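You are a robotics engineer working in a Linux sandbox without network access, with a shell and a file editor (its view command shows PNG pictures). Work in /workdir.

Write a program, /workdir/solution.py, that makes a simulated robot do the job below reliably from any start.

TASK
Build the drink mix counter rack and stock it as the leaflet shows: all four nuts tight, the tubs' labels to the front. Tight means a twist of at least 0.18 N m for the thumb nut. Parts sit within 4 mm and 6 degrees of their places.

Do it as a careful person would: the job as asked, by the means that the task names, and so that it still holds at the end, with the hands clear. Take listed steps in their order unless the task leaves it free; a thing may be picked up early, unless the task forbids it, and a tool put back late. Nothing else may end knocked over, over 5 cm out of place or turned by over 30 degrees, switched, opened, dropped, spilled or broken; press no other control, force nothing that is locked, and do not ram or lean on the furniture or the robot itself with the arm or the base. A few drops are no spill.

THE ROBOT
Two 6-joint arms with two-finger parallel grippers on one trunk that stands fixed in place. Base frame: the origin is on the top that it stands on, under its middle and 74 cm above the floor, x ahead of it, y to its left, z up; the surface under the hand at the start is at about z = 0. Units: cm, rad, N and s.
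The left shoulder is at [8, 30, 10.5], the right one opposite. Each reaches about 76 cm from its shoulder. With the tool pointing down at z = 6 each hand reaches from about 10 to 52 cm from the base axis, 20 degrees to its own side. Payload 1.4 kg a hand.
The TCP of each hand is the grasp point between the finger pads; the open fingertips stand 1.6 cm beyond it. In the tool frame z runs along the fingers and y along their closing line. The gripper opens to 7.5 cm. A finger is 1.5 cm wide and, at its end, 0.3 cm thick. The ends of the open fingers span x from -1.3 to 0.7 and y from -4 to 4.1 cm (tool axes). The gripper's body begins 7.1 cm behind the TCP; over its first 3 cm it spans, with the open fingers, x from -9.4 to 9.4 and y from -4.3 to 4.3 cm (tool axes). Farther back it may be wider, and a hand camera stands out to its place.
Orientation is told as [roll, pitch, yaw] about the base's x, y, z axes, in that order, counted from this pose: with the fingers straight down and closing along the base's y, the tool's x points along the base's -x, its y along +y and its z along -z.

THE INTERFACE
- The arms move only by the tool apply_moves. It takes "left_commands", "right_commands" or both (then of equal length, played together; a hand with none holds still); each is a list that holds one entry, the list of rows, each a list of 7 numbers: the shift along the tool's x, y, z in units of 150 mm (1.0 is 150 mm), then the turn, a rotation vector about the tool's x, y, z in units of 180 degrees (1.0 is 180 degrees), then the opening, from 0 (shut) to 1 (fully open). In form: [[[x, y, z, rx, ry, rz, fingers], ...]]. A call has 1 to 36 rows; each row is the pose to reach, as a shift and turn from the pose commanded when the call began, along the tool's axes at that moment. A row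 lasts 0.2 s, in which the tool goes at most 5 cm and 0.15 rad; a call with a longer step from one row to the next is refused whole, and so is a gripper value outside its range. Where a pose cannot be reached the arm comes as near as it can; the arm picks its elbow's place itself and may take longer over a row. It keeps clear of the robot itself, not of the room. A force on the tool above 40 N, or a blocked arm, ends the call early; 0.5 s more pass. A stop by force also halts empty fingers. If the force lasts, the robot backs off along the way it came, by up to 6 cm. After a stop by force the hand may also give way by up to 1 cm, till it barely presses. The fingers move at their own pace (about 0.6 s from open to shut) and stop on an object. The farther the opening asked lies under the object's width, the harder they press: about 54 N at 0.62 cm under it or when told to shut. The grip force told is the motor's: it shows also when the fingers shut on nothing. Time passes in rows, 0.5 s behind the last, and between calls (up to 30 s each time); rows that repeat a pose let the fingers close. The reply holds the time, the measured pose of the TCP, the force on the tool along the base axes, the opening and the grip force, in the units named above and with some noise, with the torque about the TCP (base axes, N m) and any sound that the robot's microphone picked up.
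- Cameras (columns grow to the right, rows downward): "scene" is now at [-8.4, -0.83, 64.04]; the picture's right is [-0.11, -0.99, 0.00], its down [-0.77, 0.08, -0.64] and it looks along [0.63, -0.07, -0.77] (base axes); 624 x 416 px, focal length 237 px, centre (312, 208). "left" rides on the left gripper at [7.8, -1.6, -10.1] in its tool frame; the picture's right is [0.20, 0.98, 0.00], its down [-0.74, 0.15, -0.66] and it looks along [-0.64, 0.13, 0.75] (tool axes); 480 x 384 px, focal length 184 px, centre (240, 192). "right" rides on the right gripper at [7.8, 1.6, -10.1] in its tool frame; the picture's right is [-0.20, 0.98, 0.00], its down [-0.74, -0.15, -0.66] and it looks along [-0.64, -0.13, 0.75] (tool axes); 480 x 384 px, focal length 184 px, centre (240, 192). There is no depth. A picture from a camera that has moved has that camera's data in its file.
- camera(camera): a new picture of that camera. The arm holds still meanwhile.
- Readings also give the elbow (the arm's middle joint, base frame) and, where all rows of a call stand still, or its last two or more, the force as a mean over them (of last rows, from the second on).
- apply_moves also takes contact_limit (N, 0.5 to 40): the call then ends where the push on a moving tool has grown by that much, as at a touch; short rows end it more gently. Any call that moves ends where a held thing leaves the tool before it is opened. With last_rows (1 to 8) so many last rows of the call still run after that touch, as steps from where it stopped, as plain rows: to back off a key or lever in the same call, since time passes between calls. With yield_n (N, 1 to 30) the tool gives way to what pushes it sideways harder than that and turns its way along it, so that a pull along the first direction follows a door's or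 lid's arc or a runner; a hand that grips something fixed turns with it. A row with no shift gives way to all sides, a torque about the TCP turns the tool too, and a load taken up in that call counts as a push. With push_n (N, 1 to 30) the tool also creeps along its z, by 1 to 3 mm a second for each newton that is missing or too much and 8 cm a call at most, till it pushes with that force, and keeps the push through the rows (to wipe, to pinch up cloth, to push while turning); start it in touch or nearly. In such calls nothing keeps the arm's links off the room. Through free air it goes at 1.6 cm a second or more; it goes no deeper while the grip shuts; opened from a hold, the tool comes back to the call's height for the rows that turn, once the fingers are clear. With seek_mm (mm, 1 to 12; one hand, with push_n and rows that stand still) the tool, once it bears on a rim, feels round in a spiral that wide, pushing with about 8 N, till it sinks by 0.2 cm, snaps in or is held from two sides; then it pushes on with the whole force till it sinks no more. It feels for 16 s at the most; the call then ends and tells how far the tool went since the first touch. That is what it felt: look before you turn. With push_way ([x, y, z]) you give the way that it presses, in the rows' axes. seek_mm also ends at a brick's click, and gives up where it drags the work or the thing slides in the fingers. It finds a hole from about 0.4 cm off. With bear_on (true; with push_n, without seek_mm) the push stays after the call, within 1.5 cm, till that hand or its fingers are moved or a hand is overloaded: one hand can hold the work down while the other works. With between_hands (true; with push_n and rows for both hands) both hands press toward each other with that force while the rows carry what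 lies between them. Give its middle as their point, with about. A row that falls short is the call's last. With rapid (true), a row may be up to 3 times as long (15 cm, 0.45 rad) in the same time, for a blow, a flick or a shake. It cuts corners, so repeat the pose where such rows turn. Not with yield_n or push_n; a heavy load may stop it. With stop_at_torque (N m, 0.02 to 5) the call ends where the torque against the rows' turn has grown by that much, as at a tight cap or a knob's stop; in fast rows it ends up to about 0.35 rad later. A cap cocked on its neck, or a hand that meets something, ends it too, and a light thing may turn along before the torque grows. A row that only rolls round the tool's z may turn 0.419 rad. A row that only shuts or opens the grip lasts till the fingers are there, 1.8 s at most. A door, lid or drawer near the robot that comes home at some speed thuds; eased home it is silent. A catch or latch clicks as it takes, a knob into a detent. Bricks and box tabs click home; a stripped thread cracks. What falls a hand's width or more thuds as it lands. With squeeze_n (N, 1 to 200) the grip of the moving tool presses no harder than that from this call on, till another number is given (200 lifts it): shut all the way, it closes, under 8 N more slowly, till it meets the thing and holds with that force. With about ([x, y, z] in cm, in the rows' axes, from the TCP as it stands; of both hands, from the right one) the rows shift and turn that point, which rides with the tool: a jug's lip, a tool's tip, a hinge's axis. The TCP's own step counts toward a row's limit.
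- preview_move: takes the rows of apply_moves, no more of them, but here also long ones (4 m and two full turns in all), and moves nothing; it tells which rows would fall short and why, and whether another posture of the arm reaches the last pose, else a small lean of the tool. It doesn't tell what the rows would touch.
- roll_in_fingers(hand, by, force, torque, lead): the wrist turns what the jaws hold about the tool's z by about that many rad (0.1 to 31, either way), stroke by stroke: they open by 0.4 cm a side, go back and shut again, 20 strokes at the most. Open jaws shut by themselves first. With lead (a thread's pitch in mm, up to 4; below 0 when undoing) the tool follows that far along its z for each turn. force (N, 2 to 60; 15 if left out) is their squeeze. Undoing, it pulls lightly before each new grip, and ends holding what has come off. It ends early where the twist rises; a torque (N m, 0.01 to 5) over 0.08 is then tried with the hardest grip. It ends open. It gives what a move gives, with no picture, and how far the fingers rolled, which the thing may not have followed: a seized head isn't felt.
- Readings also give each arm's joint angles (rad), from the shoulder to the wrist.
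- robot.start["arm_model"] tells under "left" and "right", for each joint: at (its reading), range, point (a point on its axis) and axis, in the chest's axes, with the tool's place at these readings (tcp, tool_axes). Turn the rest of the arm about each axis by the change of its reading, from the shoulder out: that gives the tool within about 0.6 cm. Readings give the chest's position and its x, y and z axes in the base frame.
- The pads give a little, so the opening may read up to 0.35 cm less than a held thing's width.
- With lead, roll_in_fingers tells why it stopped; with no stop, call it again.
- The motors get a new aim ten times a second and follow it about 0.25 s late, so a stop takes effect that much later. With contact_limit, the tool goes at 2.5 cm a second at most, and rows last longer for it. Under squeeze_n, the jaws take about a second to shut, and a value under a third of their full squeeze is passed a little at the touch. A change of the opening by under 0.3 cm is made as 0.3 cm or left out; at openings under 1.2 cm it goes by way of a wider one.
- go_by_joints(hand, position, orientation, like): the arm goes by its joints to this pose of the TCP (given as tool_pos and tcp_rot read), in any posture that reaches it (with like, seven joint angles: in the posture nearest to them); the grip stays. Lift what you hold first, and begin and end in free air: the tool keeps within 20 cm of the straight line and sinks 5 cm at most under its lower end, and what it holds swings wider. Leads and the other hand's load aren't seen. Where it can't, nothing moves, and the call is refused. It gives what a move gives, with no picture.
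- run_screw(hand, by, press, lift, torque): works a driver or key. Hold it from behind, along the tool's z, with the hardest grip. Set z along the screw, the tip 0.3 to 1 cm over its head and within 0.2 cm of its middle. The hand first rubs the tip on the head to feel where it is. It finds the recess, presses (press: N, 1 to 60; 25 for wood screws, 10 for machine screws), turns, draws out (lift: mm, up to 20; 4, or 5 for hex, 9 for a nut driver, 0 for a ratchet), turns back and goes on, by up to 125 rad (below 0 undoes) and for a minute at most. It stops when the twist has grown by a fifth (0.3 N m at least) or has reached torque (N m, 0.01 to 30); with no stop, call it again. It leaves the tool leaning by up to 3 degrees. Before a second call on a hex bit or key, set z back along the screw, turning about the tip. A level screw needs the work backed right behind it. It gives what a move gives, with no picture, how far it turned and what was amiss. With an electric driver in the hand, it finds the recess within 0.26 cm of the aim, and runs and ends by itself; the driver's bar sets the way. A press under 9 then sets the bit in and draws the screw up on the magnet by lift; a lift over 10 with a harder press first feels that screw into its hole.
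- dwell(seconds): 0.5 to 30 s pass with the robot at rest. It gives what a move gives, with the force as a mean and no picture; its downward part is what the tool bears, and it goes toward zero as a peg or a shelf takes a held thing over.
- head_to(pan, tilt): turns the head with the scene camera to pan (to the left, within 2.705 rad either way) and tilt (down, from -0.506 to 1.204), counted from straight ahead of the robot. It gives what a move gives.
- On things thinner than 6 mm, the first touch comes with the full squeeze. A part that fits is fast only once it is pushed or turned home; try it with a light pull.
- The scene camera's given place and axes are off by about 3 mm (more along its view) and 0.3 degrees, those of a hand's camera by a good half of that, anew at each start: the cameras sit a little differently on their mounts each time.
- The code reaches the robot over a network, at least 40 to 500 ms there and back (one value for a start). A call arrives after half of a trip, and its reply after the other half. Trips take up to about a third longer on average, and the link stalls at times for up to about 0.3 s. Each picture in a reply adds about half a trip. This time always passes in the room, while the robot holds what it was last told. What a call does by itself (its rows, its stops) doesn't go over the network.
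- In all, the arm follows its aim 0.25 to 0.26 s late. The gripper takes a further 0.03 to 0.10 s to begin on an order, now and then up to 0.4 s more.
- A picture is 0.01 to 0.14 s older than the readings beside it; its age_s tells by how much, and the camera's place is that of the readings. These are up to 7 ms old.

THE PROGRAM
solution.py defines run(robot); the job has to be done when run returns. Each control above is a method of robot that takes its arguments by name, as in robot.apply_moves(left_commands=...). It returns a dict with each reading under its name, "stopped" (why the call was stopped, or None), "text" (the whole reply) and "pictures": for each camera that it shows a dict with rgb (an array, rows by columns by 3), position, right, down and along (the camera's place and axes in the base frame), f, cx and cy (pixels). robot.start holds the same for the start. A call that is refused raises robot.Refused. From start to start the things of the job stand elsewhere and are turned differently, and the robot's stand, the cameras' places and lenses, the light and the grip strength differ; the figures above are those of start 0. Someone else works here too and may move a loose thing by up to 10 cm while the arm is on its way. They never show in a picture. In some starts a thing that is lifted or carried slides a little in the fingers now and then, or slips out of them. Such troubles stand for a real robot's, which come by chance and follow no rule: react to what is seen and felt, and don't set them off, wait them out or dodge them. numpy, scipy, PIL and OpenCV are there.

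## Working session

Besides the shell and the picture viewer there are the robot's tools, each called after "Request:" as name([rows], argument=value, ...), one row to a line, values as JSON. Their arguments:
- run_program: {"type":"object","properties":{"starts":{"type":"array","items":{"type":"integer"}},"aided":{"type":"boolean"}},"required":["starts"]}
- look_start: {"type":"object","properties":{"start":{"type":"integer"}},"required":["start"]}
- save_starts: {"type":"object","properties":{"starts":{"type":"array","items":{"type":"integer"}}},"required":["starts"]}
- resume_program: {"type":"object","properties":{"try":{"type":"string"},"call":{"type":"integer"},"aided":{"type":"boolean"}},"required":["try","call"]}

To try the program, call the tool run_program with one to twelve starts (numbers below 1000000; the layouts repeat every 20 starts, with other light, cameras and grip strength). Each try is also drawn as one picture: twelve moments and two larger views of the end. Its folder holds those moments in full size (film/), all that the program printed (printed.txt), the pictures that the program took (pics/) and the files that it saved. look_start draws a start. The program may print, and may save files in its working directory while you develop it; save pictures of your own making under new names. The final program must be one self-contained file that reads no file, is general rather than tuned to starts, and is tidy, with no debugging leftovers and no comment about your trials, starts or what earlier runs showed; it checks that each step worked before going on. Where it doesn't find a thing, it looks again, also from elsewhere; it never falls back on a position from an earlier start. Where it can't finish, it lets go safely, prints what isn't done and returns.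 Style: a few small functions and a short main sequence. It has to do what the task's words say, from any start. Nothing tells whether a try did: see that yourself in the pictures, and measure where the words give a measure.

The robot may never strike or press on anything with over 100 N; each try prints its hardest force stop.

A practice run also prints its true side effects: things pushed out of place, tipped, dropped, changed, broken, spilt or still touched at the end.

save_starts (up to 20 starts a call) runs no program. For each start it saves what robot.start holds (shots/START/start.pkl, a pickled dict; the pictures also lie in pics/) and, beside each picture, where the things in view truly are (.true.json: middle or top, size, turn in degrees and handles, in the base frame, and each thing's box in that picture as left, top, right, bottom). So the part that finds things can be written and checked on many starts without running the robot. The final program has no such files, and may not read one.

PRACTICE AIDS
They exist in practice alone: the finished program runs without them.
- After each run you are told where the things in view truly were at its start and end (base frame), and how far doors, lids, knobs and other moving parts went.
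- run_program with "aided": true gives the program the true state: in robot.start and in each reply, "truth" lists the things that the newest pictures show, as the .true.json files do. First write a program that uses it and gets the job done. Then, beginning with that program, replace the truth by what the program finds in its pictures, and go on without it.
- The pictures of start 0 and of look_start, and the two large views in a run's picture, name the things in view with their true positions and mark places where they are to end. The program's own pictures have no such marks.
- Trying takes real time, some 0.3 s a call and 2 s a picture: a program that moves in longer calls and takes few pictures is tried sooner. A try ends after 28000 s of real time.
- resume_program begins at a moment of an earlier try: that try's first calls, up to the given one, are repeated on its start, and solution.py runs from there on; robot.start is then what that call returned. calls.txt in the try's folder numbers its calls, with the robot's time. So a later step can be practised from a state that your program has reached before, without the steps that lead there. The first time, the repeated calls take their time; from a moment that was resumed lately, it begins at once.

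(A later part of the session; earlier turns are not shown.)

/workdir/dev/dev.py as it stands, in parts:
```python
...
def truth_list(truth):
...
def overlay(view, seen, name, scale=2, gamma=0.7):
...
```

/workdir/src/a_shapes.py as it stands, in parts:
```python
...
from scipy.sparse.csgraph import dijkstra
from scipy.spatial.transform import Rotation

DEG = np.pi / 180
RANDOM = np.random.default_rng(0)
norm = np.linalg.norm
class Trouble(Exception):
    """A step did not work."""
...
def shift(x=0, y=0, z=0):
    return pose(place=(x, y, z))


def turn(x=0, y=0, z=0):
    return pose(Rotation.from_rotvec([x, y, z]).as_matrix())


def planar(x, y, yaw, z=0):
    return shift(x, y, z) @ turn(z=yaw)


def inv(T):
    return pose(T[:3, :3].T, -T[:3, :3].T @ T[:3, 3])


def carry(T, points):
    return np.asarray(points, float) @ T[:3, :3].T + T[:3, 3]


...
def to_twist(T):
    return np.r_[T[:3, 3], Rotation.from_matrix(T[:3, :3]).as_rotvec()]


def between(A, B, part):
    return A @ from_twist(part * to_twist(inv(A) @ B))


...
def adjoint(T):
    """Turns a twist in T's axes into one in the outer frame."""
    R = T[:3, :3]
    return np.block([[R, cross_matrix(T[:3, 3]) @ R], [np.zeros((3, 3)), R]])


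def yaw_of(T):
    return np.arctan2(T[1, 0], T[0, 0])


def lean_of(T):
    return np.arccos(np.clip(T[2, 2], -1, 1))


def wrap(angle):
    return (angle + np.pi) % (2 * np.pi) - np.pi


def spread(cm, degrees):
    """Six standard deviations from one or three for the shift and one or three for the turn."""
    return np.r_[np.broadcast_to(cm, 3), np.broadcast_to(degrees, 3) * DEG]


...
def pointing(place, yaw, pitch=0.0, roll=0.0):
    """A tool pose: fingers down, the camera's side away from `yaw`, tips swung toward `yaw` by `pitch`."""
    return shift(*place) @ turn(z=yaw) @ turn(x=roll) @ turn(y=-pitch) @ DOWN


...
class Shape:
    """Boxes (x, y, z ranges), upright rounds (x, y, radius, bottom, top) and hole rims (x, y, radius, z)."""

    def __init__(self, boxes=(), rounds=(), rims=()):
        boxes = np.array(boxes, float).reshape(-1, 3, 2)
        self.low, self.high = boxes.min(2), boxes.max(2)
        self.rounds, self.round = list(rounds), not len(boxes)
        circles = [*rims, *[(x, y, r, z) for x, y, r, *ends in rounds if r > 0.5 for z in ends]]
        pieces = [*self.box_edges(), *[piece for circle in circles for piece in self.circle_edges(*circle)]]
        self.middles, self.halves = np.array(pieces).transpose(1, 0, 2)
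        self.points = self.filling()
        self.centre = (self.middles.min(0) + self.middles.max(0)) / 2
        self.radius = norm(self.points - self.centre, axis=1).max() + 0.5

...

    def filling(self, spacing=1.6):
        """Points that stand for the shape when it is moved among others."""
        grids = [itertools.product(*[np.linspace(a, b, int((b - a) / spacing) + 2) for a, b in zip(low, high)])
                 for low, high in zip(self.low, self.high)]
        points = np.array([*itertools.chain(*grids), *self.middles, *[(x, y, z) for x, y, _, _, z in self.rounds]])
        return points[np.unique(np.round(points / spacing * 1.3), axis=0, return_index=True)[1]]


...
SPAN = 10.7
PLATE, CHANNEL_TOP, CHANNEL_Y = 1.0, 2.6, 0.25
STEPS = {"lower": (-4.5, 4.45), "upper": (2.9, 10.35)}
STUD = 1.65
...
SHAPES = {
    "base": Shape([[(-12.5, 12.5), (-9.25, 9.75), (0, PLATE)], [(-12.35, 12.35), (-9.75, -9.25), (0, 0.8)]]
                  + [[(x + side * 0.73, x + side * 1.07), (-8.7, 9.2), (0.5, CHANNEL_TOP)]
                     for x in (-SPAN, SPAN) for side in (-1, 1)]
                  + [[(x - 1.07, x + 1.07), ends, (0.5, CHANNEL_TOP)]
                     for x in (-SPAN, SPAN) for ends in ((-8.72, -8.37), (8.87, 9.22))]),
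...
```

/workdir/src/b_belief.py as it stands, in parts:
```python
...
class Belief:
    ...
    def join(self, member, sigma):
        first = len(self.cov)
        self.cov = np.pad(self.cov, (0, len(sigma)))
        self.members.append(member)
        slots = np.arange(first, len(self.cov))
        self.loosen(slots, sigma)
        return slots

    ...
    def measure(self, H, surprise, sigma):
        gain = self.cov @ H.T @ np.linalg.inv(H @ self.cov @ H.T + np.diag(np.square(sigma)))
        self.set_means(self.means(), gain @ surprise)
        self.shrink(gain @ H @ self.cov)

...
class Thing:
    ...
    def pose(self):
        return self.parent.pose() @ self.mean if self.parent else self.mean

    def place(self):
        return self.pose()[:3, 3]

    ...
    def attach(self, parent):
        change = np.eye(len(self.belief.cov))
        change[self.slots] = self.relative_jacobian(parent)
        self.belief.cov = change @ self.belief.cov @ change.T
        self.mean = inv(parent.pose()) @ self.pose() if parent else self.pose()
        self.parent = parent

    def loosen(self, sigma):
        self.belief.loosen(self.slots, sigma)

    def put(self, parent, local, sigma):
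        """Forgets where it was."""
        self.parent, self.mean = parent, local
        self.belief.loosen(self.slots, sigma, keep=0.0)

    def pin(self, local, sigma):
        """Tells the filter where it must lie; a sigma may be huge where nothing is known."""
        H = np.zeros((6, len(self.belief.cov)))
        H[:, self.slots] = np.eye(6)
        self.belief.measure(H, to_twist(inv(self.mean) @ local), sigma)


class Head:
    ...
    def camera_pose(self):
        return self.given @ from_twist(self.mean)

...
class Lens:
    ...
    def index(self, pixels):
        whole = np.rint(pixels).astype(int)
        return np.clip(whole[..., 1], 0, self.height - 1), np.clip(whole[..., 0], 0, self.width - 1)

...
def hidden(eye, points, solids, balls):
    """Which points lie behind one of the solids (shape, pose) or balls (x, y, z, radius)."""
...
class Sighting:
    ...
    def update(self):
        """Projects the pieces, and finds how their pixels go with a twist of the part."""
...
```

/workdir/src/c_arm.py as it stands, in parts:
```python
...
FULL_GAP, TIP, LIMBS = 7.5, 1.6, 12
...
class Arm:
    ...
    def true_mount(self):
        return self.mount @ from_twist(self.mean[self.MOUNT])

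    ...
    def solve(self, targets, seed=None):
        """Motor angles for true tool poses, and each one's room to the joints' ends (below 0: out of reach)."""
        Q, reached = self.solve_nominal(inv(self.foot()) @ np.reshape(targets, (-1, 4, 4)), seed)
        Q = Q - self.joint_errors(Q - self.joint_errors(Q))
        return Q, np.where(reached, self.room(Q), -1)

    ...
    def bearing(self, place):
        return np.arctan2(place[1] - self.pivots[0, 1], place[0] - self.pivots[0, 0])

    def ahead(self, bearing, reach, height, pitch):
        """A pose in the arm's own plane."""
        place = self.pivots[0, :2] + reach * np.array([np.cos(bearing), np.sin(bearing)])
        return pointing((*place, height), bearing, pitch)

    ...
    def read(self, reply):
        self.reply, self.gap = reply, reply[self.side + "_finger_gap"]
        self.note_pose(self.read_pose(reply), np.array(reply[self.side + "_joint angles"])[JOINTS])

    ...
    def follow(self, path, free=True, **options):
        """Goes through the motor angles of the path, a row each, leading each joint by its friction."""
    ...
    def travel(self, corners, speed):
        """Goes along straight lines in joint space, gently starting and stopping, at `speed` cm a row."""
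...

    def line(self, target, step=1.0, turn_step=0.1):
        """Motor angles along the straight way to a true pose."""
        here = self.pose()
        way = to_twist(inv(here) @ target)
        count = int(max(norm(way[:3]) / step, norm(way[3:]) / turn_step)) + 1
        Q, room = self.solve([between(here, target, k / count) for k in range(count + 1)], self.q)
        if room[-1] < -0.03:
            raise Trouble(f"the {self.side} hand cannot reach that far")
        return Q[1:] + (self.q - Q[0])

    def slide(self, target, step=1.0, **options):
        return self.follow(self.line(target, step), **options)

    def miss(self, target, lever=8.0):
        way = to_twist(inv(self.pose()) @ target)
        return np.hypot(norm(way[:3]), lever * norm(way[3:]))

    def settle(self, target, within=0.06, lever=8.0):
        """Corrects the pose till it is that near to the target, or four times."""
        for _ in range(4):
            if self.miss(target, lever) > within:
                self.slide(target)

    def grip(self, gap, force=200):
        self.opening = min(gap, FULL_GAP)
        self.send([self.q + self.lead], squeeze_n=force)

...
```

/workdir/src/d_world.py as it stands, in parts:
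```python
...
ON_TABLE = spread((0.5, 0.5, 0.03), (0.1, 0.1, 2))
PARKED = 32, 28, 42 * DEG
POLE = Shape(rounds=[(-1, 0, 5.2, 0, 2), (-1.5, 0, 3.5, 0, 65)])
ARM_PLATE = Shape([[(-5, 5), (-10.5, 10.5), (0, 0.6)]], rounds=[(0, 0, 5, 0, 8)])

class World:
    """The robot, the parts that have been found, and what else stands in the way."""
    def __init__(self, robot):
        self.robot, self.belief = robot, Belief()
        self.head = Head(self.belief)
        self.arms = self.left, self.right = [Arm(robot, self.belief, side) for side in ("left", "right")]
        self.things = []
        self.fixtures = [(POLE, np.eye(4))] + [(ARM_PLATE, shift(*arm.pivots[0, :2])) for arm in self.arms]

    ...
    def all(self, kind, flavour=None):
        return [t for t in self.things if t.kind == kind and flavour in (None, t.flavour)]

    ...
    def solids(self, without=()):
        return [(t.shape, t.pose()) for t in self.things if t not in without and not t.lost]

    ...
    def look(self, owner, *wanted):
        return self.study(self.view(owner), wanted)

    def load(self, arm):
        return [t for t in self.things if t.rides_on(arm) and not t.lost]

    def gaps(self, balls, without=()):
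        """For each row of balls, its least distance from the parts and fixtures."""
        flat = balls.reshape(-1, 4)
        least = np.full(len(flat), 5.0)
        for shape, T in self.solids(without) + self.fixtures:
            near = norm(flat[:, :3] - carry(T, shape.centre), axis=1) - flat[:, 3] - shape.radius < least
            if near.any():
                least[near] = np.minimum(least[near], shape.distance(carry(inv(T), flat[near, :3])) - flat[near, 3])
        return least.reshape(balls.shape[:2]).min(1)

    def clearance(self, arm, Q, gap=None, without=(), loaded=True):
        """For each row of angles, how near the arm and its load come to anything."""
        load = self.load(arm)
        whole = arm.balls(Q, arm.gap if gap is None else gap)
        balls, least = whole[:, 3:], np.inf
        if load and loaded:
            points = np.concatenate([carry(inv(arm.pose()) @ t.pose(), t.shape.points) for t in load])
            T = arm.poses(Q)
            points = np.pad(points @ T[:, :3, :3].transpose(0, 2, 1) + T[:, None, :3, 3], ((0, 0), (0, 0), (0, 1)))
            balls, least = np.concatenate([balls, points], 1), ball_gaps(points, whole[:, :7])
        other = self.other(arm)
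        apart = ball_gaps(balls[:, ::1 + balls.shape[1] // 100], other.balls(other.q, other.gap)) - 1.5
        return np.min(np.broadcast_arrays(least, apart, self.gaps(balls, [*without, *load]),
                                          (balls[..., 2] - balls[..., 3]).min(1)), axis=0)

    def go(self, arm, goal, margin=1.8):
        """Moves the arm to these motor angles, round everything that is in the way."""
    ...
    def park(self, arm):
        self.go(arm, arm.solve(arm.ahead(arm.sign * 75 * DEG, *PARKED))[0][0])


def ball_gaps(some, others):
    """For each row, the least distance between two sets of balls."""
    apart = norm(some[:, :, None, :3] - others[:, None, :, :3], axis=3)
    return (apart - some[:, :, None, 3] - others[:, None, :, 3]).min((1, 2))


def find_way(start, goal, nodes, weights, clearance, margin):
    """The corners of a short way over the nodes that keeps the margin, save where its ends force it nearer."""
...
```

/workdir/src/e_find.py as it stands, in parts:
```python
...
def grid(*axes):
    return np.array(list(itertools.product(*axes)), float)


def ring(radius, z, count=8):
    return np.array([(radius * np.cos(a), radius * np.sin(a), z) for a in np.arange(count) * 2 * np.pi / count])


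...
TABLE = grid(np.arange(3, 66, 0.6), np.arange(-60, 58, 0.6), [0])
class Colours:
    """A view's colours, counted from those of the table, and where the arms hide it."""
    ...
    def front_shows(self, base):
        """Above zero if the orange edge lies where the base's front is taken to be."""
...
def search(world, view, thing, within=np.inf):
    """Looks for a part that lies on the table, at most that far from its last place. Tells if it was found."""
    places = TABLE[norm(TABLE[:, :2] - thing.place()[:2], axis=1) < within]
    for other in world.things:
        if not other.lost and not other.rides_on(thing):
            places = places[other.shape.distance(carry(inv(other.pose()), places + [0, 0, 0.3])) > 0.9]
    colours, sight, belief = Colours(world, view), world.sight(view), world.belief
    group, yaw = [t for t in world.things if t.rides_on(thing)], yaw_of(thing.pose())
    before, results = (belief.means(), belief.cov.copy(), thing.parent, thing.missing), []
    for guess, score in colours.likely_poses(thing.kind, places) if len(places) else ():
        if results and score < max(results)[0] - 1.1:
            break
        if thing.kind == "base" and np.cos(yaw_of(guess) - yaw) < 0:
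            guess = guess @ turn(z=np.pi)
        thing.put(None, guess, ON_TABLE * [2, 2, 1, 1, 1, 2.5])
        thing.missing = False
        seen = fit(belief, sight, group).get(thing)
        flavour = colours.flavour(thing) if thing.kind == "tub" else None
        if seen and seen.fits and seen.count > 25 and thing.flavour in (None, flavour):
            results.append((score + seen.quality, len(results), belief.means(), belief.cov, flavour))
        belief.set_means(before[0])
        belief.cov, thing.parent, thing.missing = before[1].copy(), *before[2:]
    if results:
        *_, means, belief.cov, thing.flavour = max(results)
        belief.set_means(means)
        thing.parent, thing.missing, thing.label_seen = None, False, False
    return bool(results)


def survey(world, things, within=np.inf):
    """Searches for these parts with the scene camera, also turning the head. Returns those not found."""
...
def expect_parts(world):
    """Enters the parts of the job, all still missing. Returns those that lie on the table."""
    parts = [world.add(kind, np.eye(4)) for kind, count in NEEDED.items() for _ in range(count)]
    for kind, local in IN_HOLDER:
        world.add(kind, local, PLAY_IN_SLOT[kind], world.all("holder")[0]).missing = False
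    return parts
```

```bash
cd /workdir; cat > src/f_handle.py <<'EOF'


# ---------------------------------------------------------------- looking

def viewpoints(world, arm, point, distance, margin, count=500):
    """Free motor angles from which the hand's camera has that point in the open half of its picture, and its places."""
    T = np.array([pointing((0, 0, 0), arm.bearing(point) + yaw, pitch, roll) for yaw, pitch, roll
                  in RANDOM.uniform((-80, -5, -20), (80, 85, 20), (count, 3)) * DEG])
    rays = arm.lens.rays(RANDOM.uniform((170, 70), (310, 140), (count, 2)))
    rays *= distance * RANDOM.uniform(0.85, 1.2, (count, 1)) / norm(rays, axis=1, keepdims=True)
    T[:, :3, 3] = point - (T[:, :3, :3] @ carry(arm.true_mount(), rays)[..., None])[..., 0]
    Q, room = arm.solve(T)
    good = room > 0.08
    if good.any():
        good[good] = world.clearance(arm, Q[good]) > margin
    return Q[good], (T[good] @ arm.true_mount())[:, :3, 3]


def go_and_see(world, arm, points, distance=20, margin=2.5, facing=None):
    """Takes the hand's camera to where these points show, if possible from the side that `facing` points to."""
    middle, other = points.mean(0), world.other(arm)
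    for farther in (1, 1.4, 1.9):
        Q, eyes = viewpoints(world, arm, middle, distance * farther, margin)
        if len(Q):
            break
    else:
        raise Trouble(f"the {arm.side} hand finds no place to look from")
    Q, eyes, balls = Q[:60], eyes[:60], other.balls(other.q, other.gap)[0]
    merit = np.array([1 - hidden(eye, points, world.solids(), balls).mean() for eye in eyes])
    if facing is None:
        merit -= 0.05 * norm(Q - arm.q, axis=1)
    else:
        merit += 0.5 * (eyes - middle) @ facing / norm(eyes - middle, axis=1)
    world.go(arm, Q[merit.argmax()], min(margin, 4))


def top_of(thing):
    return carry(thing.pose(), thing.shape.points[:: 1 + len(thing.shape.points) // 40] + [0, 0, 0.1])


def shows(world, arm, thing):
    """Takes a picture; true if the part is in it, at its place or, if it lies loose, near that."""
    view = world.view(arm)
    seen = world.study(view, [thing]).get(thing)
    return bool(seen and seen.fits) or thing.parent is None and search(world, view, thing, 13)


def nearer_arm(world, place):
    return min(world.arms, key=lambda arm: norm(arm.pivots[0, :2] - place[:2]))


def sweep(world, things):
    """Searches the table for these parts with the hands' cameras. Returns those not found."""
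    for x, y in itertools.product((16, 42), (20, 38, 0, -20, -40)):
        if things and world.right_end < y < world.left_end:
            arm = world.work_with(nearer_arm(world, np.array([x, y])))
            go_and_see(world, arm, grid((x - 5, x + 5), (y - 5, y + 5), [1]), 30)
            view = world.view(arm)
            world.study(view)
            things = [thing for thing in things if not search(world, view, thing)]
    return things


def find_again(world, thing):
    """Looks for a part that is not where it was: near by, then from the head, then everywhere."""
    thing.attach(None)
    thing.missing, last = True, thing.place() * [1, 1, 0]
    arm = world.work_with(nearer_arm(world, last))
    go_and_see(world, arm, last + ring(6, 1.5), 30)
    view = world.view(arm)
    world.study(view)
    if not search(world, view, thing, 16):
        world.park(arm)
        if survey(world, [thing]) and sweep(world, [thing]):
            raise Trouble(f"a {thing} is not to be found")


def calibrate(world, arm):
    """Looks at the parts from several sides, till the arm's model agrees with the pictures."""
    world.work_with(arm)
    targets = sorted((t for t in world.things if not t.parent and not t.lost),
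                     key=lambda t: norm(t.place()[:2] - arm.pivots[0, :2]))
    base, good = world.all("base")[0], 0
    for k, target in enumerate([base, base, *targets[:8:2], base, *targets[1:8:2], base]):
        distance, margin = (36, 7) if good < 1 else (27, 5) if good < 3 else (20, 3)
        go_and_see(world, arm, top_of(target), distance, margin, np.array([0, arm.sign * (-1) ** k * 0.6, 0]))
        view = world.view(arm)
        seen = world.study(view)
        good += sum(s.count for s in seen.values() if s.fits) > 150
        if base in seen and seen[base].fits and Colours(world, view).front_shows(base) < -0.15:
            base.put(None, base.pose() @ turn(z=np.pi), ON_TABLE)
            world.study(view)
        if good >= 7:
            return
    if good < 4:
        raise Trouble(f"the {arm.side} hand's camera does not make out the parts")


# ---------------------------------------------------------------- taking and setting down

# For each kind: its width between the fingers, how much wider they open, and the squeeze.
GRIPS = {"base": (2.14, 1.8, 200), "frame": (1.2, 1.6, 200), "shelf": (5.6, 1.5, 200), "sign": (0.4, 2.0, 200),
         "nut": (2.54, 1.2, 200), "tub": (4.26, 1.2, 25)}
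BACK, ABOVE = 6.0, 2.5
IN_HAND = spread(0.15, 1.5)


def touching(point, depth, yaw, pitch):
    """A tool pose whose fingertips reach that far past the point."""
    return pointing(point, yaw * DEG, pitch * DEG) @ shift(z=depth - TIP)


def grasps(kind):
    """Tool poses in the part's frame, each with a cost."""
    around, pairs = range(0, 360, 15), itertools.product
    if kind == "base":
        return [(touching((x, y, 2.05), 0.7, yaw, pitch), pitch / 60)
                for x, y, yaw, pitch in pairs((-SPAN, SPAN), (-6.5, 0, 7), (-90, 90), (0, 15, 30))]
    if kind == "frame":
        return [(touching((0, 0.2, 9.4), 1.4, 90, pitch), abs(pitch - 30) / 60) for pitch in range(10, 55, 5)]
    if kind == "shelf":
        return [(touching((side * 3, 0, 1.1), 0.8, 90 + side * 90, pitch), pitch / 60)
                for side, pitch in pairs((-1, 1), range(0, 40, 5))]
    if kind == "sign":
        return [(touching((side * x, 0, 6.2), 1.2, 90 + side * 90, pitch), x / 20 + pitch / 100)
                for side, x, pitch in pairs((-1, 1), (2, 4, 6), range(20, 55, 5))]
    if kind == "nut":
        return [(touching((0, 0, 1.1), 0.75, yaw, pitch), pitch / 40) for yaw, pitch in pairs(around, (0, 15, 30, 40))]
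    return [(touching((0, 0, 5.4), 1.2, yaw, pitch), pitch / 100) for yaw, pitch in pairs(around, range(0, 55, 10))]


def ease(world, arm, thing, tools, spare=None):
    """How well the arm gets to each of these tool poses to take or leave the part: 0 to 2, or -inf."""
    width, wider, _ = GRIPS[thing.kind]
    tools = np.reshape(tools, (-1, 4, 4))
    Q, room = arm.solve(np.stack([tools, shift(z=ABOVE) @ tools, tools @ shift(z=-ABOVE)], 1))
    Q, room, clear = Q.reshape(-1, 3, 6), room.reshape(-1, 3).min(1), np.full(len(tools), -1.0)
    if (room > 0.01).any():
        clear[room > 0.01] = world.clearance(arm, Q[room > 0.01].reshape(-1, 6), width + (spare or wider), [thing],
                                             bare=True).reshape(-1, 3).min(1)
    return np.where(clear > 0, np.minimum(room / 0.25, 1) + np.minimum(clear, 1), -np.inf)


def best_plan(world, thing, goals, arms=None, options=None):
    """The best (merit, arm, grasp, goal) for moving the part to one of the goals, which are (pose, cost)."""
    holds, costs = map(np.array, zip(*(options or grasps(thing.kind))))
    poses, goal_costs = map(np.array, zip(*goals))
    plans = [(-np.inf, None, None, None)]
    for arm in arms or world.arms:
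        taking = ease(world, arm, thing, thing.pose() @ holds) - costs
        chosen = [k for k in np.argsort(-taking)[:max(8, 1500 // len(poses))] if taking[k] > -np.inf]
        if chosen:
            leaving = ease(world, arm, thing, poses @ holds[chosen, None], RELEASE).reshape(len(chosen), -1)
            merits = taking[chosen, None] + leaving - goal_costs
            k, goal = np.unravel_index(merits.argmax(), merits.shape)
            plans.append((merits[k, goal], arm, holds[chosen[k]], poses[goal]))
    return max(plans, key=lambda plan: plan[0])


RELEASE = 0.7


def reach(world, arm, *tools):
    """Goes to the first of these tool poses that lies within reach."""
    Q, room = arm.solve(np.array(tools))
    if room.max() < 0:
        raise Trouble(f"the {arm.side} hand cannot reach there")
    world.go(arm, Q[np.argmax(room >= min(0.02, room.max()))])


def holds_it(arm, thing):
    return -0.45 < arm.gap - GRIPS[thing.kind][0] < 0.3


def take(world, arm, thing, grasp):
    """Grips the part, after looking whether it is still there."""
    width, wider, squeeze = GRIPS[thing.kind]
    world.work_with(arm).grip(width + wider)
    planned = thing.pose() @ grasp
    reach(world, arm, *[planned @ shift(z=-back) for back in (BACK, 4, ABOVE)])
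    if not shows(world, arm, thing):
        find_again(world, thing)
        raise Trouble(f"a {thing} was not at its place")
    if norm((thing.pose() @ grasp - planned)[:3] * [10, 10, 10, 1]) > 2.5:
        raise Trouble(f"a {thing} has been moved")
    arm.slide(thing.pose() @ grasp @ shift(z=-ABOVE))
    if not shows(world, arm, thing) or arm.miss(thing.pose() @ grasp @ shift(z=-ABOVE)) > 1.2:
        raise Trouble(f"a {thing} has been moved")
    arm.settle(thing.pose() @ grasp @ shift(z=-ABOVE + 0.3), 0.15)
    arm.advance(thing.pose() @ grasp)
    if arm.miss(thing.pose() @ grasp) > 0.6:
        raise Trouble(f"the fingers do not get round a {thing}")
    arm.settle(thing.pose() @ grasp, 0.12)
    arm.grip(0, squeeze)
    if not holds_it(arm, thing):
        raise Trouble(f"the fingers missed a {thing}")
    thing.clasp(arm, grasp, IN_HAND)


def let_go(world, arm, thing, parent, play):
    """Leaves the part with its new parent, and draws the hand back."""
    arm.grip(GRIPS[thing.kind][0] + RELEASE)
    thing.attach(parent)
    thing.play = play
    back_off(world, arm)


def back_off(world, arm):
    """Draws the empty hand back by the freest of a few straight ways."""
    here = arm.pose()
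    ends = [end for way in (4.5, 3) for end in (here @ shift(z=-way), shift(z=way) @ here,
                                                shift(z=way / 2) @ here @ shift(z=-way / 2) @ turn(y=-0.12))]
    Q, room = arm.solve([between(here, end, part) for end in ends for part in (0.3, 0.6, 1)], arm.q)
    merits = np.minimum(world.clearance(arm, Q), [0.2, 0.5, 1] * len(ends)) + 10 * np.minimum(room, 0)
    arm.slide(ends[np.argmax(merits.reshape(-1, 3).sum(1) - 0.01 * np.arange(len(ends)))], 0.8)


def check_load(world, arm, thing):
    """Looks how the part lies in the fingers, in which it may have slid."""
    if not holds_it(arm, thing):
        raise Trouble(f"a {thing} slipped out of the fingers")
    thing.loosen(thing.play * 0.3)
    seen = world.look(arm, thing).get(thing)
    return bool(seen and seen.fits)


def carry_over(world, arm, thing, goal, height):
    """Lifts the held part and carries it to that height above the goal, which is a function giving its pose."""
    arm.slide(shift(z=ABOVE) @ arm.pose(), 0.6)
    check_load(world, arm, thing)
    reach(world, arm, *[shift(z=height + more) @ goal() @ inv(thing.mean) for more in (2.5, 1.2, 0.3)])
    check_load(world, arm, thing)


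def lay(thing):
    """Tells the filter that the part lies flat on the table."""
    thing.loosen(spread(0.1, 1))
    thing.pin(planar(*thing.place()[:2], yaw_of(thing.pose())), spread((99, 99, 0.03), (0.1, 0.1, 999)))


def move_on_table(world, thing, plan):
    merit, arm, grasp, goal = plan
    if merit == -np.inf:
        raise Trouble(f"neither hand can move a {thing}")
    take(world, arm, thing, grasp)
    carry_over(world, arm, thing, lambda: goal, 0.5)
    arm.slide(shift(z=0.8) @ goal @ inv(thing.mean))
    arm.advance(shift(z=-0.1) @ goal @ inv(thing.mean))
    let_go(world, arm, thing, None, ON_TABLE)
    lay(thing)
    if not shows(world, arm, thing):
        find_again(world, thing)


def free_spots(world, thing, user, avoid=np.empty((0, 3)), count=25):
    """Poses on the table, with costs, from which that arm can take the part with its fingers straight down."""
    places = grid(np.arange(8, 44, 2.0), np.arange(world.right_end + 4, world.left_end - 4, 2.0), [0])
    distance = norm(places[:, :2] - user.pivots[0, :2], axis=1)
    places = places[(distance > 16) & (distance < 39)]
    yaws = [yaw_of(thing.pose())] if thing.shape.round else yaw_of(thing.pose()) + np.arange(-90, 91, 30) * DEG
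    poses = np.array([planar(x, y, yaw) for x, y, _ in places for yaw in yaws])
    points = thing.shape.points[::3] @ poses[:, :3, :3].transpose(0, 2, 1) + poses[:, None, :3, 3]
    room = world.gaps(np.pad(points, ((0, 0), (0, 0), (0, 1))), [thing])
    if len(avoid):
        room = np.minimum(room, KDTree(avoid[:, :2]).query(points[..., :2])[0].min(1) - 1)
    costs = (5 - room) * 0.5 + norm(poses[:, :3, 3] - thing.place(), axis=1) / 40
    return [(poses[k], costs[k]) for k in np.argsort(costs)[:count * 3:3] if room[k] > 1.5]
EOF
cat > src/g_steps.py <<'EOF'


# ---------------------------------------------------------------- the steps

def look_around(world):
    """Swings the arms aside, finds the parts and calibrates both arms by them."""
    for arm in world.arms:
        arm.slide(arm.ahead(arm.bearing(arm.pose()[:3, 3]), 24, 22, 32 * DEG), 3)
        arm.travel(arm.solve([arm.ahead(arm.sign * 80 * DEG, 24, 24, 36 * DEG), arm.parked()])[0], 3.8)
    missing = survey(world, expect_parts(world))
    base, holder = world.all("base")[0], world.all("holder")[0]
    if base.lost or holder.lost:
        raise Trouble("the base or the frames are not to be found")
    if Colours(world, world.view(world.head)).front_shows(base) < 0:
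        base.put(None, base.pose() @ turn(z=np.pi), ON_TABLE)
    world.fence()
    for arm in world.arms:
        calibrate(world, arm)
    if sweep(world, missing):
        raise Trouble("not all parts are to be found")


def stud_top(side, level):
    """In the base's frame."""
    y, z = STEPS[level]
    return np.array([side * SPAN, CHANNEL_Y + y, PLATE + z + STUD])


def nut_room(arm, places):
    """The room left in the arm's joints with a nut upright over these stud tops."""
    return arm.solve([pointing(place + [0, 0, 2.6], arm.bearing(place)) for place in places])[1]


def base_gaps(world, ways, without):
    """How near the base comes to anything at these (x, y, yaw)."""
    points = SHAPES["base"].middles[SHAPES["base"].middles[:, 2] < 1.2][::2]
    balls = np.array([carry(planar(*way), points) for way in ways])
    return world.gaps(np.pad(balls, ((0, 0), (0, 0), (0, 1))), without)


def choose_site(world, base):
    """Where the rack faces the robot, stands free, and has each stud and channel within a hand's reach."""
    sites = grid(np.arange(15, 28, 1.5), np.arange(-21, 22, 1.5), np.array([-100, -90, -80]) * DEG)
    poses, nuts, shelves = np.array([planar(*site) for site in sites]), world.all("nut"), world.all("shelf")
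    studs = np.concatenate([carry(T, [stud_top(side, level) for side in (-1, 1) for level in STEPS]) for T in poses])
    room = np.max([nut_room(arm, studs) for arm in world.arms], axis=0).reshape(-1, 4).min(1)
    for side in (-1, 1):
        tools = poses @ shift(side * SPAN, 0, 3) @ touching((0, 0, 10), 1.4, 90, 30)
        room = np.minimum(room, world.left.solve(tools)[1])
    fixed, loose = base_gaps(world, sites, [base, *nuts, *shelves]), base_gaps(world, sites, [base, *nuts])
    merit = (np.minimum(room / DEG, 6) + np.minimum(fixed, 3) + 2 * np.clip(loose, 0, 2)
             - 0.1 * abs(sites[:, 0] - 21) - 6 * abs(sites[:, 2] + np.pi / 2))
    merit[(room < 1.5 * DEG) | (fixed < 1)] = -np.inf
    if merit.max() == -np.inf:
        raise Trouble("there is no room to build the rack")
    return sites[merit.argmax()]


def base_way(world, base, site):
    """Poses along a free way for sliding the base; nuts, and if need be shelves and tubs, are to be cleared off it."""
    start, weights = np.r_[base.place()[:2], site[2] + wrap(yaw_of(base.pose()) - site[2])], np.array([1, 1, 14])
    nodes = np.linspace(start, site, 500) + RANDOM.normal(size=(500, 3)) * [4, 5, 0.25]
    for kinds, margin in itertools.product((["nut"], ["nut", "shelf"], ["nut", "shelf", "tub"]), (1.8, 1.0)):
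        without = [t for t in world.things if t.kind in kinds or t is base]
        if base_gaps(world, [site], without)[0] > 0.8:
            corners = find_way(start, site, nodes, weights, lambda ways: base_gaps(world, ways, without), margin)
            if corners is not None:
                return np.array([planar(*way) for a, b in zip(corners, corners[1:])
                                 for way in np.linspace(a, b, int(norm((b - a) * weights)) + 2)[1:]])
    raise Trouble("there is no free way for the base")


def clear_way(world, base, way):
    """Sets aside what lies in the base's way. Nuts go to the arm that will need them."""
    swept = np.concatenate([carry(T, base.shape.points) for T in [*way[::2], way[-1]]])
    near_site = KDTree(carry(way[-1], base.shape.points)[:, :2])

    def in_way(thing):
        points = carry(thing.pose(), thing.shape.points)[:, :2]
        beside_rack = thing.kind == "nut" and near_site.query(points)[0].min() < 2.5
        return beside_rack or KDTree(swept[:, :2]).query(points)[0].min() < (1.5 if thing.kind == "nut" else 0.8)

    loose = [t for t in world.things if t.kind in ("nut", "shelf", "tub") and not t.lost]
    for thing in sorted(filter(in_way, loose), key=lambda t: t.place()[1]):
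        ready = sum(nearer_arm(world, t.place()) is world.right and not in_way(t) for t in world.all("nut"))
        needed = sum(carry(way[-1], stud_top(side, level))[1] < 3 for side in (-1, 1) for level in STEPS)
        for user in world.arms[::-1] if thing.kind != "nut" or ready < needed else world.arms:
            spots = free_spots(world, thing, user, swept)
            plan = best_plan(world, thing, spots) if spots else [-np.inf] * 4
            if plan[0] > -np.inf:
                break
        move_on_table(world, thing, plan)


def drag(world, base, way):
    """Slides the base along as much of the way as one grip on a channel allows."""
    options = []
    for arm, (grasp, cost) in itertools.product(world.arms, grasps("base")):
        taking = ease(world, arm, base, base.pose() @ grasp)[0]
        if taking > -np.inf:
            Q, room = arm.solve(np.r_[[base.pose()], way] @ grasp)
            good = (room[1:] > 0.06) & (abs(np.diff(Q, axis=0)).max(1) < 0.4)
            good &= world.clearance(arm, Q[1:], GRIPS["base"][0] + RELEASE, [base], bare=True) > 0.8
            count = np.argmin(np.r_[good, False])
            options.append((count + taking - cost, count, arm, grasp))
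    _, count, arm, grasp = max(options, key=lambda option: option[0], default=(0, 0, None, None))
    if count < min(3, len(way)):
        raise Trouble("neither hand can slide the base on")
    take(world, arm, base, grasp)
    height = shift(z=arm.pose()[2, 3] - (base.pose() @ grasp)[2, 3])
    stopped = arm.follow(arm.along(height @ way[:count] @ grasp))
    let_go(world, arm, base, None, ON_TABLE)
    base.put(None, planar(*base.place()[:2], yaw_of(base.pose())), ON_TABLE * 1.5)
    if not shows(world, arm, base):
        find_again(world, base)
    if stopped:
        raise Trouble(f"the base did not slide freely: {stopped}")


def set_base(world):
    base = world.all("base")[0]
    site = choose_site(world, base)
    for _ in range(8):
        if norm(base.place()[:2] - site[:2]) < 0.8 and abs(wrap(yaw_of(base.pose()) - site[2])) < 4 * DEG:
            base.placed = True
            return
        way = base_way(world, base, site)
        clear_way(world, base, way)
        drag(world, base, way)
    raise Trouble("the base does not get to its place")
EOF
python3 - <<'EOF'
import re
p='/workdir/src/a_shapes.py';s=open(p).read()
s=s.replace("from scipy.spatial.transform","from scipy.spatial import KDTree\nfrom scipy.spatial.transform")
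open(p,'w').write(s)

p='/workdir/src/b_belief.py';s=open(p).read()
s=s.replace('''    def loosen(self, sigma):
        self.belief.loosen(self.slots, sigma)
''','''    def clasp(self, arm, grasp, play):
        """The fingers have shut on it, which centres it between them and squares its flat faces."""
        self.attach(arm)
        self.play = play
        self.loosen(play)
        H = np.zeros((6, len(self.belief.cov)))
        H[:, self.slots] = adjoint(inv(grasp))
        rows = [1] if self.shape.round else [1, 3, 5]
        self.belief.measure(H[rows], -to_twist(self.mean @ grasp)[rows], spread(0.05, 0.5)[rows])

    def loosen(self, sigma):
        self.belief.loosen(self.slots, sigma)
''')
open(p,'w').write(s)

p='/workdir/src/c_arm.py';s=open(p).read()
a=s.index("    def line(self");b=s.index("    def slide(")
s=s[:a]+'''    def along(self, poses):
        """Motor angles for a chain of true poses that begins near the present one."""
        Q, room = self.solve(np.r_[[self.pose()], poses], None if len(poses) > 12 else self.q)
        if room[-1] < -0.03:
            raise Trouble(f"the {self.side} hand cannot reach that far")
        return Q[1:] + (self.q - Q[0])

    def line(self, target, step=1.0, turn_step=0.1):
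        """Motor angles along the straight way to a true pose."""
        here = self.pose()
        way = to_twist(inv(here) @ target)
        count = int(max(norm(way[:3]) / step, norm(way[3:]) / turn_step)) + 1
        return self.along([between(here, target, k / count) for k in range(1, count + 1)])

'''+s[b:]
s=s.replace('''    def miss(self''','''    def advance(self, target, push=6.0):
        """Goes slowly toward the pose, and tells if it touched something on the way."""
        return bool(self.slide(target, 0.35, contact_limit=push))

    def miss(self''')
s=s.replace('''    def ahead(self''','''    def parked(self):
        return self.ahead(self.sign * 97 * DEG, 42, 29, 55 * DEG)

    def ahead(self''')
open(p,'w').write(s)

p='/workdir/src/d_world.py';s=open(p).read()
s=s.replace("PARKED = 32, 28, 42 * DEG\n","")
s=s.replace("POLE = Shape(rounds=[(-1, 0, 5.2, 0, 2), (-1.5, 0, 3.5, 0, 65)])","POLE = Shape(rounds=[(0.5, 0, 4.8, 0, 2.5), (0, 0, 3.5, 0, 65)])")
s=s.replace("ARM_PLATE = Shape([[(-5, 5), (-10.5, 10.5), (0, 0.6)]]","ARM_PLATE = Shape([[(-3.7, 3.7), (-10.2, 10.2), (0, 0.6)]]")
s=s.replace('''    def clearance(self, arm, Q, gap=None, without=(), loaded=True):
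        """For each row of angles, how near the arm and its load come to anything."""''','''    def clearance(self, arm, Q, gap=None, without=(), bare=False):
        """For each row of angles, how near the arm comes to anything; if bare, without its load and the other arm."""''')
s=s.replace("if load and loaded:","if load and not bare:")
s=s.replace("""        other = self.other(arm)
        apart = ball_gaps(balls[:, ::1 + balls.shape[1] // 100], other.balls(other.q, other.gap)) - 1.5
        return np.min(np.broadcast_arrays(least, apart, self.gaps(balls, [*without, *load]),
                                          (balls[..., 2] - balls[..., 3]).min(1)), axis=0)
""","""        if not bare:
            other = self.other(arm)
            apart = ball_gaps(balls[:, ::1 + balls.shape[1] // 100], other.balls(other.q, other.gap))
            least = np.minimum(least, apart - 1.5)
        least = np.minimum(least, (balls[..., 2] - balls[..., 3]).min(1) + 0.1)
        return np.minimum(least, self.gaps(balls, [*without, *load]))
""")
s=s.replace("least = np.full(len(flat), 5.0)","least = np.full(len(flat), 8.0)")
s=s.replace('''        self.go(arm, arm.solve(arm.ahead(arm.sign * 75 * DEG, *PARKED))[0][0])
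''','''        if arm.miss(arm.parked()) > 8:
            self.go(arm, arm.solve(arm.parked())[0][0], 3)

    def work_with(self, arm):
        self.park(self.other(arm))
        return arm

    def fence(self):
        """Marks the leaflet behind the tubs, and the neighbours' things on either side, as being in the way."""
        places = np.array([t.place() for t in self.things if not t.lost])
        row = sorted((t.place() for t in self.all("tub") if not t.lost), key=lambda place: -place[1])[:5]
        self.right_end, self.left_end = places[:, 1].min() - 7, max(41, places[:, 1].max() + 7)
        back = max([48, *[place[0] + 3.5 for place in row]])
        middle = self.all("base")[0].place()[1] + 3
        for box in ([(back, 80), (middle - 18, middle + 24), (0, 32)],
                    [(12, 70), (-90, self.right_end), (0, 7)], [(52, 70), (-90, self.right_end), (0, 32)],
                    [(-5, 60), (self.left_end + 3, 90), (0, 13)], [(30, 60), (self.left_end + 5, 90), (0, 32)]):
            self.fixtures.append((Shape([box], spacing=20), np.eye(4)))
''')
s=s.replace("        self.things = []\n","        self.things, self.right_end, self.left_end = [], -60, 58\n")
open(p,'w').write(s)

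p='/workdir/src/a_shapes.py';s=open(p).read()
s=s.replace("def __init__(self, boxes=(), rounds=(), rims=()):","def __init__(self, boxes=(), rounds=(), rims=(), spacing=1.6):")
s=s.replace("self.points = self.filling()","self.points = self.filling(spacing)").replace("def filling(self, spacing=1.6)","def filling(self, spacing)")
s=s.replace("norm(self.points - self.centre, axis=1).max() + 0.5","norm(self.middles - self.centre, axis=1).max() + 0.5")
s=s.replace("""        self.centre = (self.middles.min(0)""","""        self.centre = (self.middles.min(0)""")
open(p,'w').write(s)

p='/workdir/src/e_find.py';s=open(p).read()
s=s.replace("    places = TABLE[norm(TABLE[:, :2] - thing.place()[:2], axis=1) < within]\n","    places = TABLE[norm(TABLE[:, :2] - thing.place()[:2], axis=1) < within]\n    places = places[(world.right_end - 6 < places[:, 1]) & (places[:, 1] < world.left_end + 6)]\n")
s=s.replace("if seen and seen.fits and seen.count > 25 and thing.flavour in (None, flavour):","sure = seen and seen.fits and seen.count > 25 and score + seen.quality > (1.66 if thing.kind == \"nut\" else 1.1)\n        if sure and thing.flavour in (None, flavour):")
open(p,'w').write(s)
EOF
cat >> dev/dev.py <<'EOF'


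import sys, types, traceback
_mod = sys.modules.setdefault("soldev", types.ModuleType("soldev"))
for _c in (World, Belief, Thing, Head, Arm, Lens, Shape):
    _c.__module__ = "soldev"; setattr(_mod, _c.__name__, _c)
LOG = open("dev.txt", "w") if os.path.basename(os.getcwd())[:1].isdigit() else open(os.devnull, "w")
STATE = dict(calls=0, pics=0, world=None, t=0, truth=None)


def log(*a):
    print(f"[{STATE['calls']} {STATE['t']:.0f}s]", *a, file=LOG, flush=True)


class Spy:
    def __init__(self, robot):
        self._r, self.start, self.Refused = robot, robot.start, robot.Refused

    def __getattr__(self, name):
        if name.startswith("_"): raise AttributeError(name)
        def call(**k):
            r = getattr(self._r, name)(**k)
            STATE["calls"] += 1
            STATE["t"] = r.get("t", STATE["t"])
            if r.get("truth"): STATE["truth"] = r["truth"]
            side = "left" if "left_commands" in k or k.get("hand") == "left" else "right"
            opts = {a: b for a, b in k.items() if "commands" not in a}
            if r.get("stopped") or name == "roll_in_fingers" or "push_n" in k or "sound" in r.get("text", "").lower():
                log("  CALL", name, opts, r.get("stopped"), r.get(side + "_ft_force"), r.get(side + "_torque"), r.get(side + "_finger_gap"),
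                    {a: b for a, b in r.items() if not a.startswith(("left", "right", "chest", "head", "truth", "text", "pictures", "stopped", "taken")) and a != "t"})
            return r
        return call


def errors(world, things):
    """Estimate minus truth, against the base where there is one."""
    if not STATE["truth"]: return ""
    TL, out = truth_list(STATE["truth"]), []
    for t in things:
        c = [(norm(np.array(e["centre"]) - carry(t.pose(), (0, 0, e["size"][2] / 2))), i) for i, (k, fl, T, e) in enumerate(TL) if k == t.kind]
        if c:
            e = TL[min(c)[1]][3]
            d = carry(t.pose(), (0, 0, e["size"][2] / 2)) - e["centre"]
            out.append(f"{t.kind}{d} y{wrap(yaw_of(t.pose()) - e['yaw'] * DEG) / DEG:.0f} t{lean_of(t.pose()) / DEG:.1f}/{e.get('tilt')}")
    return " ".join(out)


_study = World.study
def study(self, view, wanted=()):
    c0 = view.owner.camera_pose()
    seen = _study(self, view, wanted)
    e = to_twist(inv(c0) @ view.owner.camera_pose())
    STATE["pics"] += 1
    overlay(view, seen, f"o{STATE['pics']:03d}.jpg")
    tot = sum(s.count for s in seen.values()) or 1
    log(f"  o{STATE['pics']} {view.owner.side} d{norm(e[:3]):.2f},{norm(e[3:]) / DEG:.2f} fit {sum(s.count for s in seen.values() if s.fits)}/{tot}",
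        " ".join(f"{t.kind}:{seen[t].count}:{seen[t].quality:.2f}" for t in seen if t in wanted or not seen[t].fits and seen[t].count > 45),
        errors(self, [*wanted, *self.all("base")]) if wanted else "")
    return seen
World.study = study


def traced(name):
    f = globals()[name]
    def g(*a, **k):
        log(name, *[x.side if isinstance(x, Arm) else f"{x}@{x.place()}" if isinstance(x, Thing) else x for x in a if isinstance(x, (Arm, Thing, str, int))])
        try:
            r = f(*a, **k)
        except Trouble as e:
            log("  TROUBLE in", name, e); raise
        if isinstance(r, np.ndarray) and r.size < 7 or isinstance(r, (bool, float)): log("  ->", r)
        return r
    globals()[name] = g


def checkpoint(world, name):
    robot = world.robot
    for o in (world, *world.arms): o.robot = None
    pickle.dump((world, STATE, robot.start["head pan, tilt"]), open(f"state_{name}.pkl", "wb"))
    for o in (world, *world.arms): o.robot = robot
    log("CHECKPOINT", name); print("checkpoint", name, STATE["calls"], STATE["t"])


def restore(robot, path):
    world, state, pan = pickle.load(open(path, "rb"))
    STATE.update(state)
    spy = Spy(robot); spy.start = {**robot.start, "head pan, tilt": pan}
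    for o in (world, *world.arms): o.robot = spy
    for t in world.things: t.shape = SHAPES[t.kind]
    return world


for _n in "take let_go move_on_table find_again search drag choose_site calibrate sweep carry_over seat".split():
    if _n in globals(): traced(_n)
EOF
cat > dev/x2.py <<'EOF'
def run(robot):
    w = World(Spy(robot))
    try:
        look_around(w); checkpoint(w, 'look')
        set_base(w); checkpoint(w, 'base')
    except Exception:
        traceback.print_exc(file=sys.stdout); checkpoint(w, 'fail')
EOF
tools/build.sh dev/dev.py dev/x2.py; python3 -c "exec(open('/workdir/solution.py').read())"
```

```text
(no output)
```

Request:
run_program(starts=[100], aided=true)

```text
start 100: the program ran to its end; ended at 193 s after 81 calls; force stops 0; side effects: none; picture: runs/009_start100/film.png
truly, at the start (base frame, cm): counter rack base middle [30.5, -19.2, 1.3], turned -87.0 degrees; side frame middle [42.7, 11.4, 10.7], turned -98.0 degrees; side frame middle [42.0, 6.2, 10.7], turned -98.0 degrees; header sign middle [43.4, 16.5, 4.6], turned -8.0 degrees; small shelf middle [33.6, -38.0, 0.9], turned 0.0 degrees; orange drink mix tub middle [45.5, -4.6, 3.1], turned -54.0 degrees; orange drink mix tub middle [49.0, -29.0, 3.1], turned -50.0 degrees; orange drink mix tub middle [50.5, -36.5, 3.1], turned -105.0 degrees; small shelf middle [31.1, -46.7, 0.9], turned 4.0 degrees; lemon drink mix tub middle [48.9, -13.2, 3.1], turned -133.0 degrees; lemon drink mix tub middle [49.7, -20.4, 3.1], turned -77.0 degrees; lemon drink mix tub middle [49.5, -49.1, 3.1], turned 76.0 degrees; thumb nut middle [17.5, 16.0, 0.8], turned -64.0 degrees; thumb nut middle [26.5, 8.9, 0.8], turned -77.0 degrees; thumb nut middle [18.0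, 2.3, 0.8], turned -60.0 degrees; thumb nut middle [28.7, -2.2, 0.8], turned -77.0 degrees
truly, at the end (base frame, cm): counter rack base middle [30.5, -19.2, 1.3], turned -87.0 degrees; side frame middle [42.7, 11.4, 10.7], turned -98.0 degrees; side frame middle [42.0, 6.2, 10.7], turned -98.0 degrees; header sign middle [43.4, 16.5, 4.6], turned -8.0 degrees; small shelf middle [33.6, -38.0, 0.9], turned 0.0 degrees; orange drink mix tub middle [45.5, -4.6, 3.1], turned -54.0 degrees; orange drink mix tub middle [49.0, -29.0, 3.1], turned -50.0 degrees; orange drink mix tub middle [50.5, -36.5, 3.1], turned -105.0 degrees; small shelf middle [23.9, -52.3, 0.9], turned 1.0 degrees; lemon drink mix tub middle [48.9, -13.2, 3.1], turned -133.0 degrees; lemon drink mix tub middle [49.7, -20.4, 3.1], turned -77.0 degrees; lemon drink mix tub middle [49.5, -49.1, 3.1], turned 76.0 degrees; thumb nut middle [26.5, 8.9, 0.8], turned -77.0 degrees; thumb nut middle [8.0, -47.9, 0.8], turned -76.0 degrees; lane divider middle [29.4, -58.5, 3.3], turned -90.0 degrees; divider holder middle [29.4, -64.5, 1.2], turned -90.0 degrees
checkpoint look 42 122.9
Traceback (most recent call last):
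  File "solution.py", line 1694, in run
    set_base(w); checkpoint(w, 'base')
    ~~~~~~~~^^^
  File "solution.py", line 1561, in set_base
    clear_way(world, base, way)
    ~~~~~~~~~^^^^^^^^^^^^^^^^^^
  File "solution.py", line 1525, in clear_way
    move_on_table(world, thing, plan)
    ~~~~~~~~~~~~~^^^^^^^^^^^^^^^^^^^^
  File "solution.py", line 1663, in g
    r = f(*a, **k)
  File "solution.py", line 1411, in move_on_table
    take(world, arm, thing, grasp)
    ~~~~^^^^^^^^^^^^^^^^^^^^^^^^^^
  File "solution.py", line 1663, in g
    r = f(*a, **k)
  File "solution.py", line 1346, in take
    reach(world, arm, *[planned @ shift(z=-back) for back in (BACK, 4, ABOVE)])
    ~~~~~^^^^^^^^^^^^^^^^^^^^^^^^^^^^^^^^^^^^^^^^^^^^^^^^^^^^^^^^^^^^^^^^^^^^^^
  File "solution.py", line 1334, in reach
    world.go(arm, Q[np.argmax(room >= min(0.02, room.max()))])
    ~~~~~~~~^^^^^^^^^^^^^^^^^^^^^^^^^^^^^^^^^^^^^^^^^^^^^^^^^^
  File "solution.py", line 961, in go
    raise Trouble(f"the {arm.side} arm finds no free way")
<run_path>.Trouble: the left arm finds no free way
checkpoint fail 81 192.9
```

```bash
cd /workdir; wc -l src/*; cut -c1-220 runs/009_start100/dev.txt | grep -v -e '-> True' -e '] search'
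```

```text
  212 src/a_shapes.py
  351 src/b_belief.py
  292 src/c_arm.py
  169 src/d_world.py
  142 src/e_find.py
  267 src/f_handle.py
  130 src/g_steps.py
 1563 total
[6 15s]   o1 scene d0.00,0.00 fit 0/1  
[6 15s]   -> False
[8 22s]   o2 scene d0.85,0.47 fit 1630/1630  
[9 22s] calibrate left
[12 34s]   o3 left d1.53,6.12 fit 673/673  
[14 38s]   o4 left d0.57,0.78 fit 1126/1126  
[16 44s]   o5 left d0.34,0.59 fit 1048/1132 shelf:84:0.55 
[18 49s]   o6 left d0.17,0.34 fit 875/875  
[20 52s]   o7 left d0.10,0.14 fit 1041/1041  
[22 57s]   o8 left d0.06,0.18 fit 1002/1002  
[24 62s]   o9 left d0.07,0.15 fit 454/593 tub:46:0.52 tub:46:0.52 tub:47:0.49 
[24 62s] calibrate right
[28 79s]   o10 right d0.94,4.03 fit 920/1037 holder:117:0.46 
[30 85s]   o11 right d0.59,1.67 fit 790/790  
[32 89s]   o12 right d0.07,0.21 fit 663/749 frame:67:0.52 
[34 96s]   o13 right d0.00,0.00 fit 0/518 shelf:149:0.70 shelf:166:0.53 tub:68:0.51 tub:68:0.51 tub:67:0.51 
[36 104s]   o14 right d0.21,0.34 fit 847/847  
[38 109s]   o15 right d0.14,0.26 fit 466/466  
[40 115s]   o16 right d0.04,0.11 fit 651/708 frame:57:0.39 
[42 123s]   o17 right d0.23,0.63 fit 520/583 tub:63:0.54 
[42 123s] sweep
[42 123s] CHECKPOINT look
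[42 123s] choose_site base@[ 30.37 -19.17   0.01]
[42 123s]   -> [19.5   1.5  -1.57]
[42 123s] move_on_table nut@[28.59 -2.13  0.02]
[42 123s] take right nut@[28.59 -2.13  0.02]
[45 129s]   o18 right d0.08,0.15 fit 410/486 frame:76:0.54 nut:53:0.87 nut[-0.11  0.07 -0.03] y77 t0.0/0 base[-0.13  0.04  0.01] y-0 t0.1/0
[47 131s]   o19 right d0.01,0.06 fit 299/343 nut:53:0.89 nut[-0.11  0.08 -0.03] y77 t0.0/0 base[-0.14  0.04  0.01] y-0 t0.1/0
[50 136s] carry_over right nut@[28.63 -2.08  0.02]
[52 138s]   o20 right d0.04,0.05 fit 153/298 base:106:0.42 nut:28:1.00 nut[-0.19  0.02  0.12] y76 t1.2/1 base[-0.14  0.05  0.01] y-0 t0.1/0
[54 146s]   o21 right d0.06,0.09 fit 279/279 nut:29:1.00 nut[ 0.03  0.03 -0.09] y76 t0.8/1 base[-0.13  0.05  0.01] y-0 t0.1/0
[56 149s] let_go right nut@[  8.03 -47.87  -0.1 ]
[59 152s]   o22 right d0.03,0.12 fit 331/331 nut:52:1.00 nut[-0.04  0.02 -0.06] y76 t0.0/0 base[-0.12  0.05  0.01] y-0 t0.1/0
[59 152s] move_on_table nut@[17.85  2.36  0.01]
[59 152s] take right nut@[17.85  2.36  0.01]
[62 159s]   o23 right d0.03,0.12 fit 460/460 nut:53:0.94 nut[-0.15  0.07 -0.04] y60 t0.0/0 base[-0.12  0.05  0.01] y-0 t0.1/0
[64 162s]   o24 right d0.01,0.11 fit 357/373 nut:53:0.94 nut[-0.15  0.07 -0.04] y60 t0.0/0 base[-0.11  0.05  0.01] y-0 t0.1/0
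[70 169s] carry_over right nut@[17.86  2.34  0.01]
[72 171s]   o25 right d0.07,0.14 fit 316/316 nut:29:0.79 nut[-0.17  0.03 -0.06] y60 t1.4/1 base[-0.11  0.05  0.01] y-0 t0.1/0
[74 179s]   o26 right d0.00,0.02 fit 79/205 nut:49:0.96 nut:29:1.00 nut[ 0.02 -0.   -0.14] y60 t0.1/1 base[-0.74  0.02  0.01] y0 t0.1/0
[76 182s] let_go right nut@[ 13.97 -44.03  -0.04]
[79 185s]   o27 right d0.05,0.14 fit 229/252 nut:53:0.94 nut[-0.06  0.02 -0.06] y60 t0.0/0 base[-0.67  0.02  0.01] y0 t0.1/0
[79 185s] move_on_table nut@[26.3   9.07 -0.  ]
[79 185s] take left nut@[26.3   9.07 -0.  ]
[81 193s]   TROUBLE in take the left arm finds no free way
[81 193s]   TROUBLE in move_on_table the left arm finds no free way
[81 193s] CHECKPOINT fail
```

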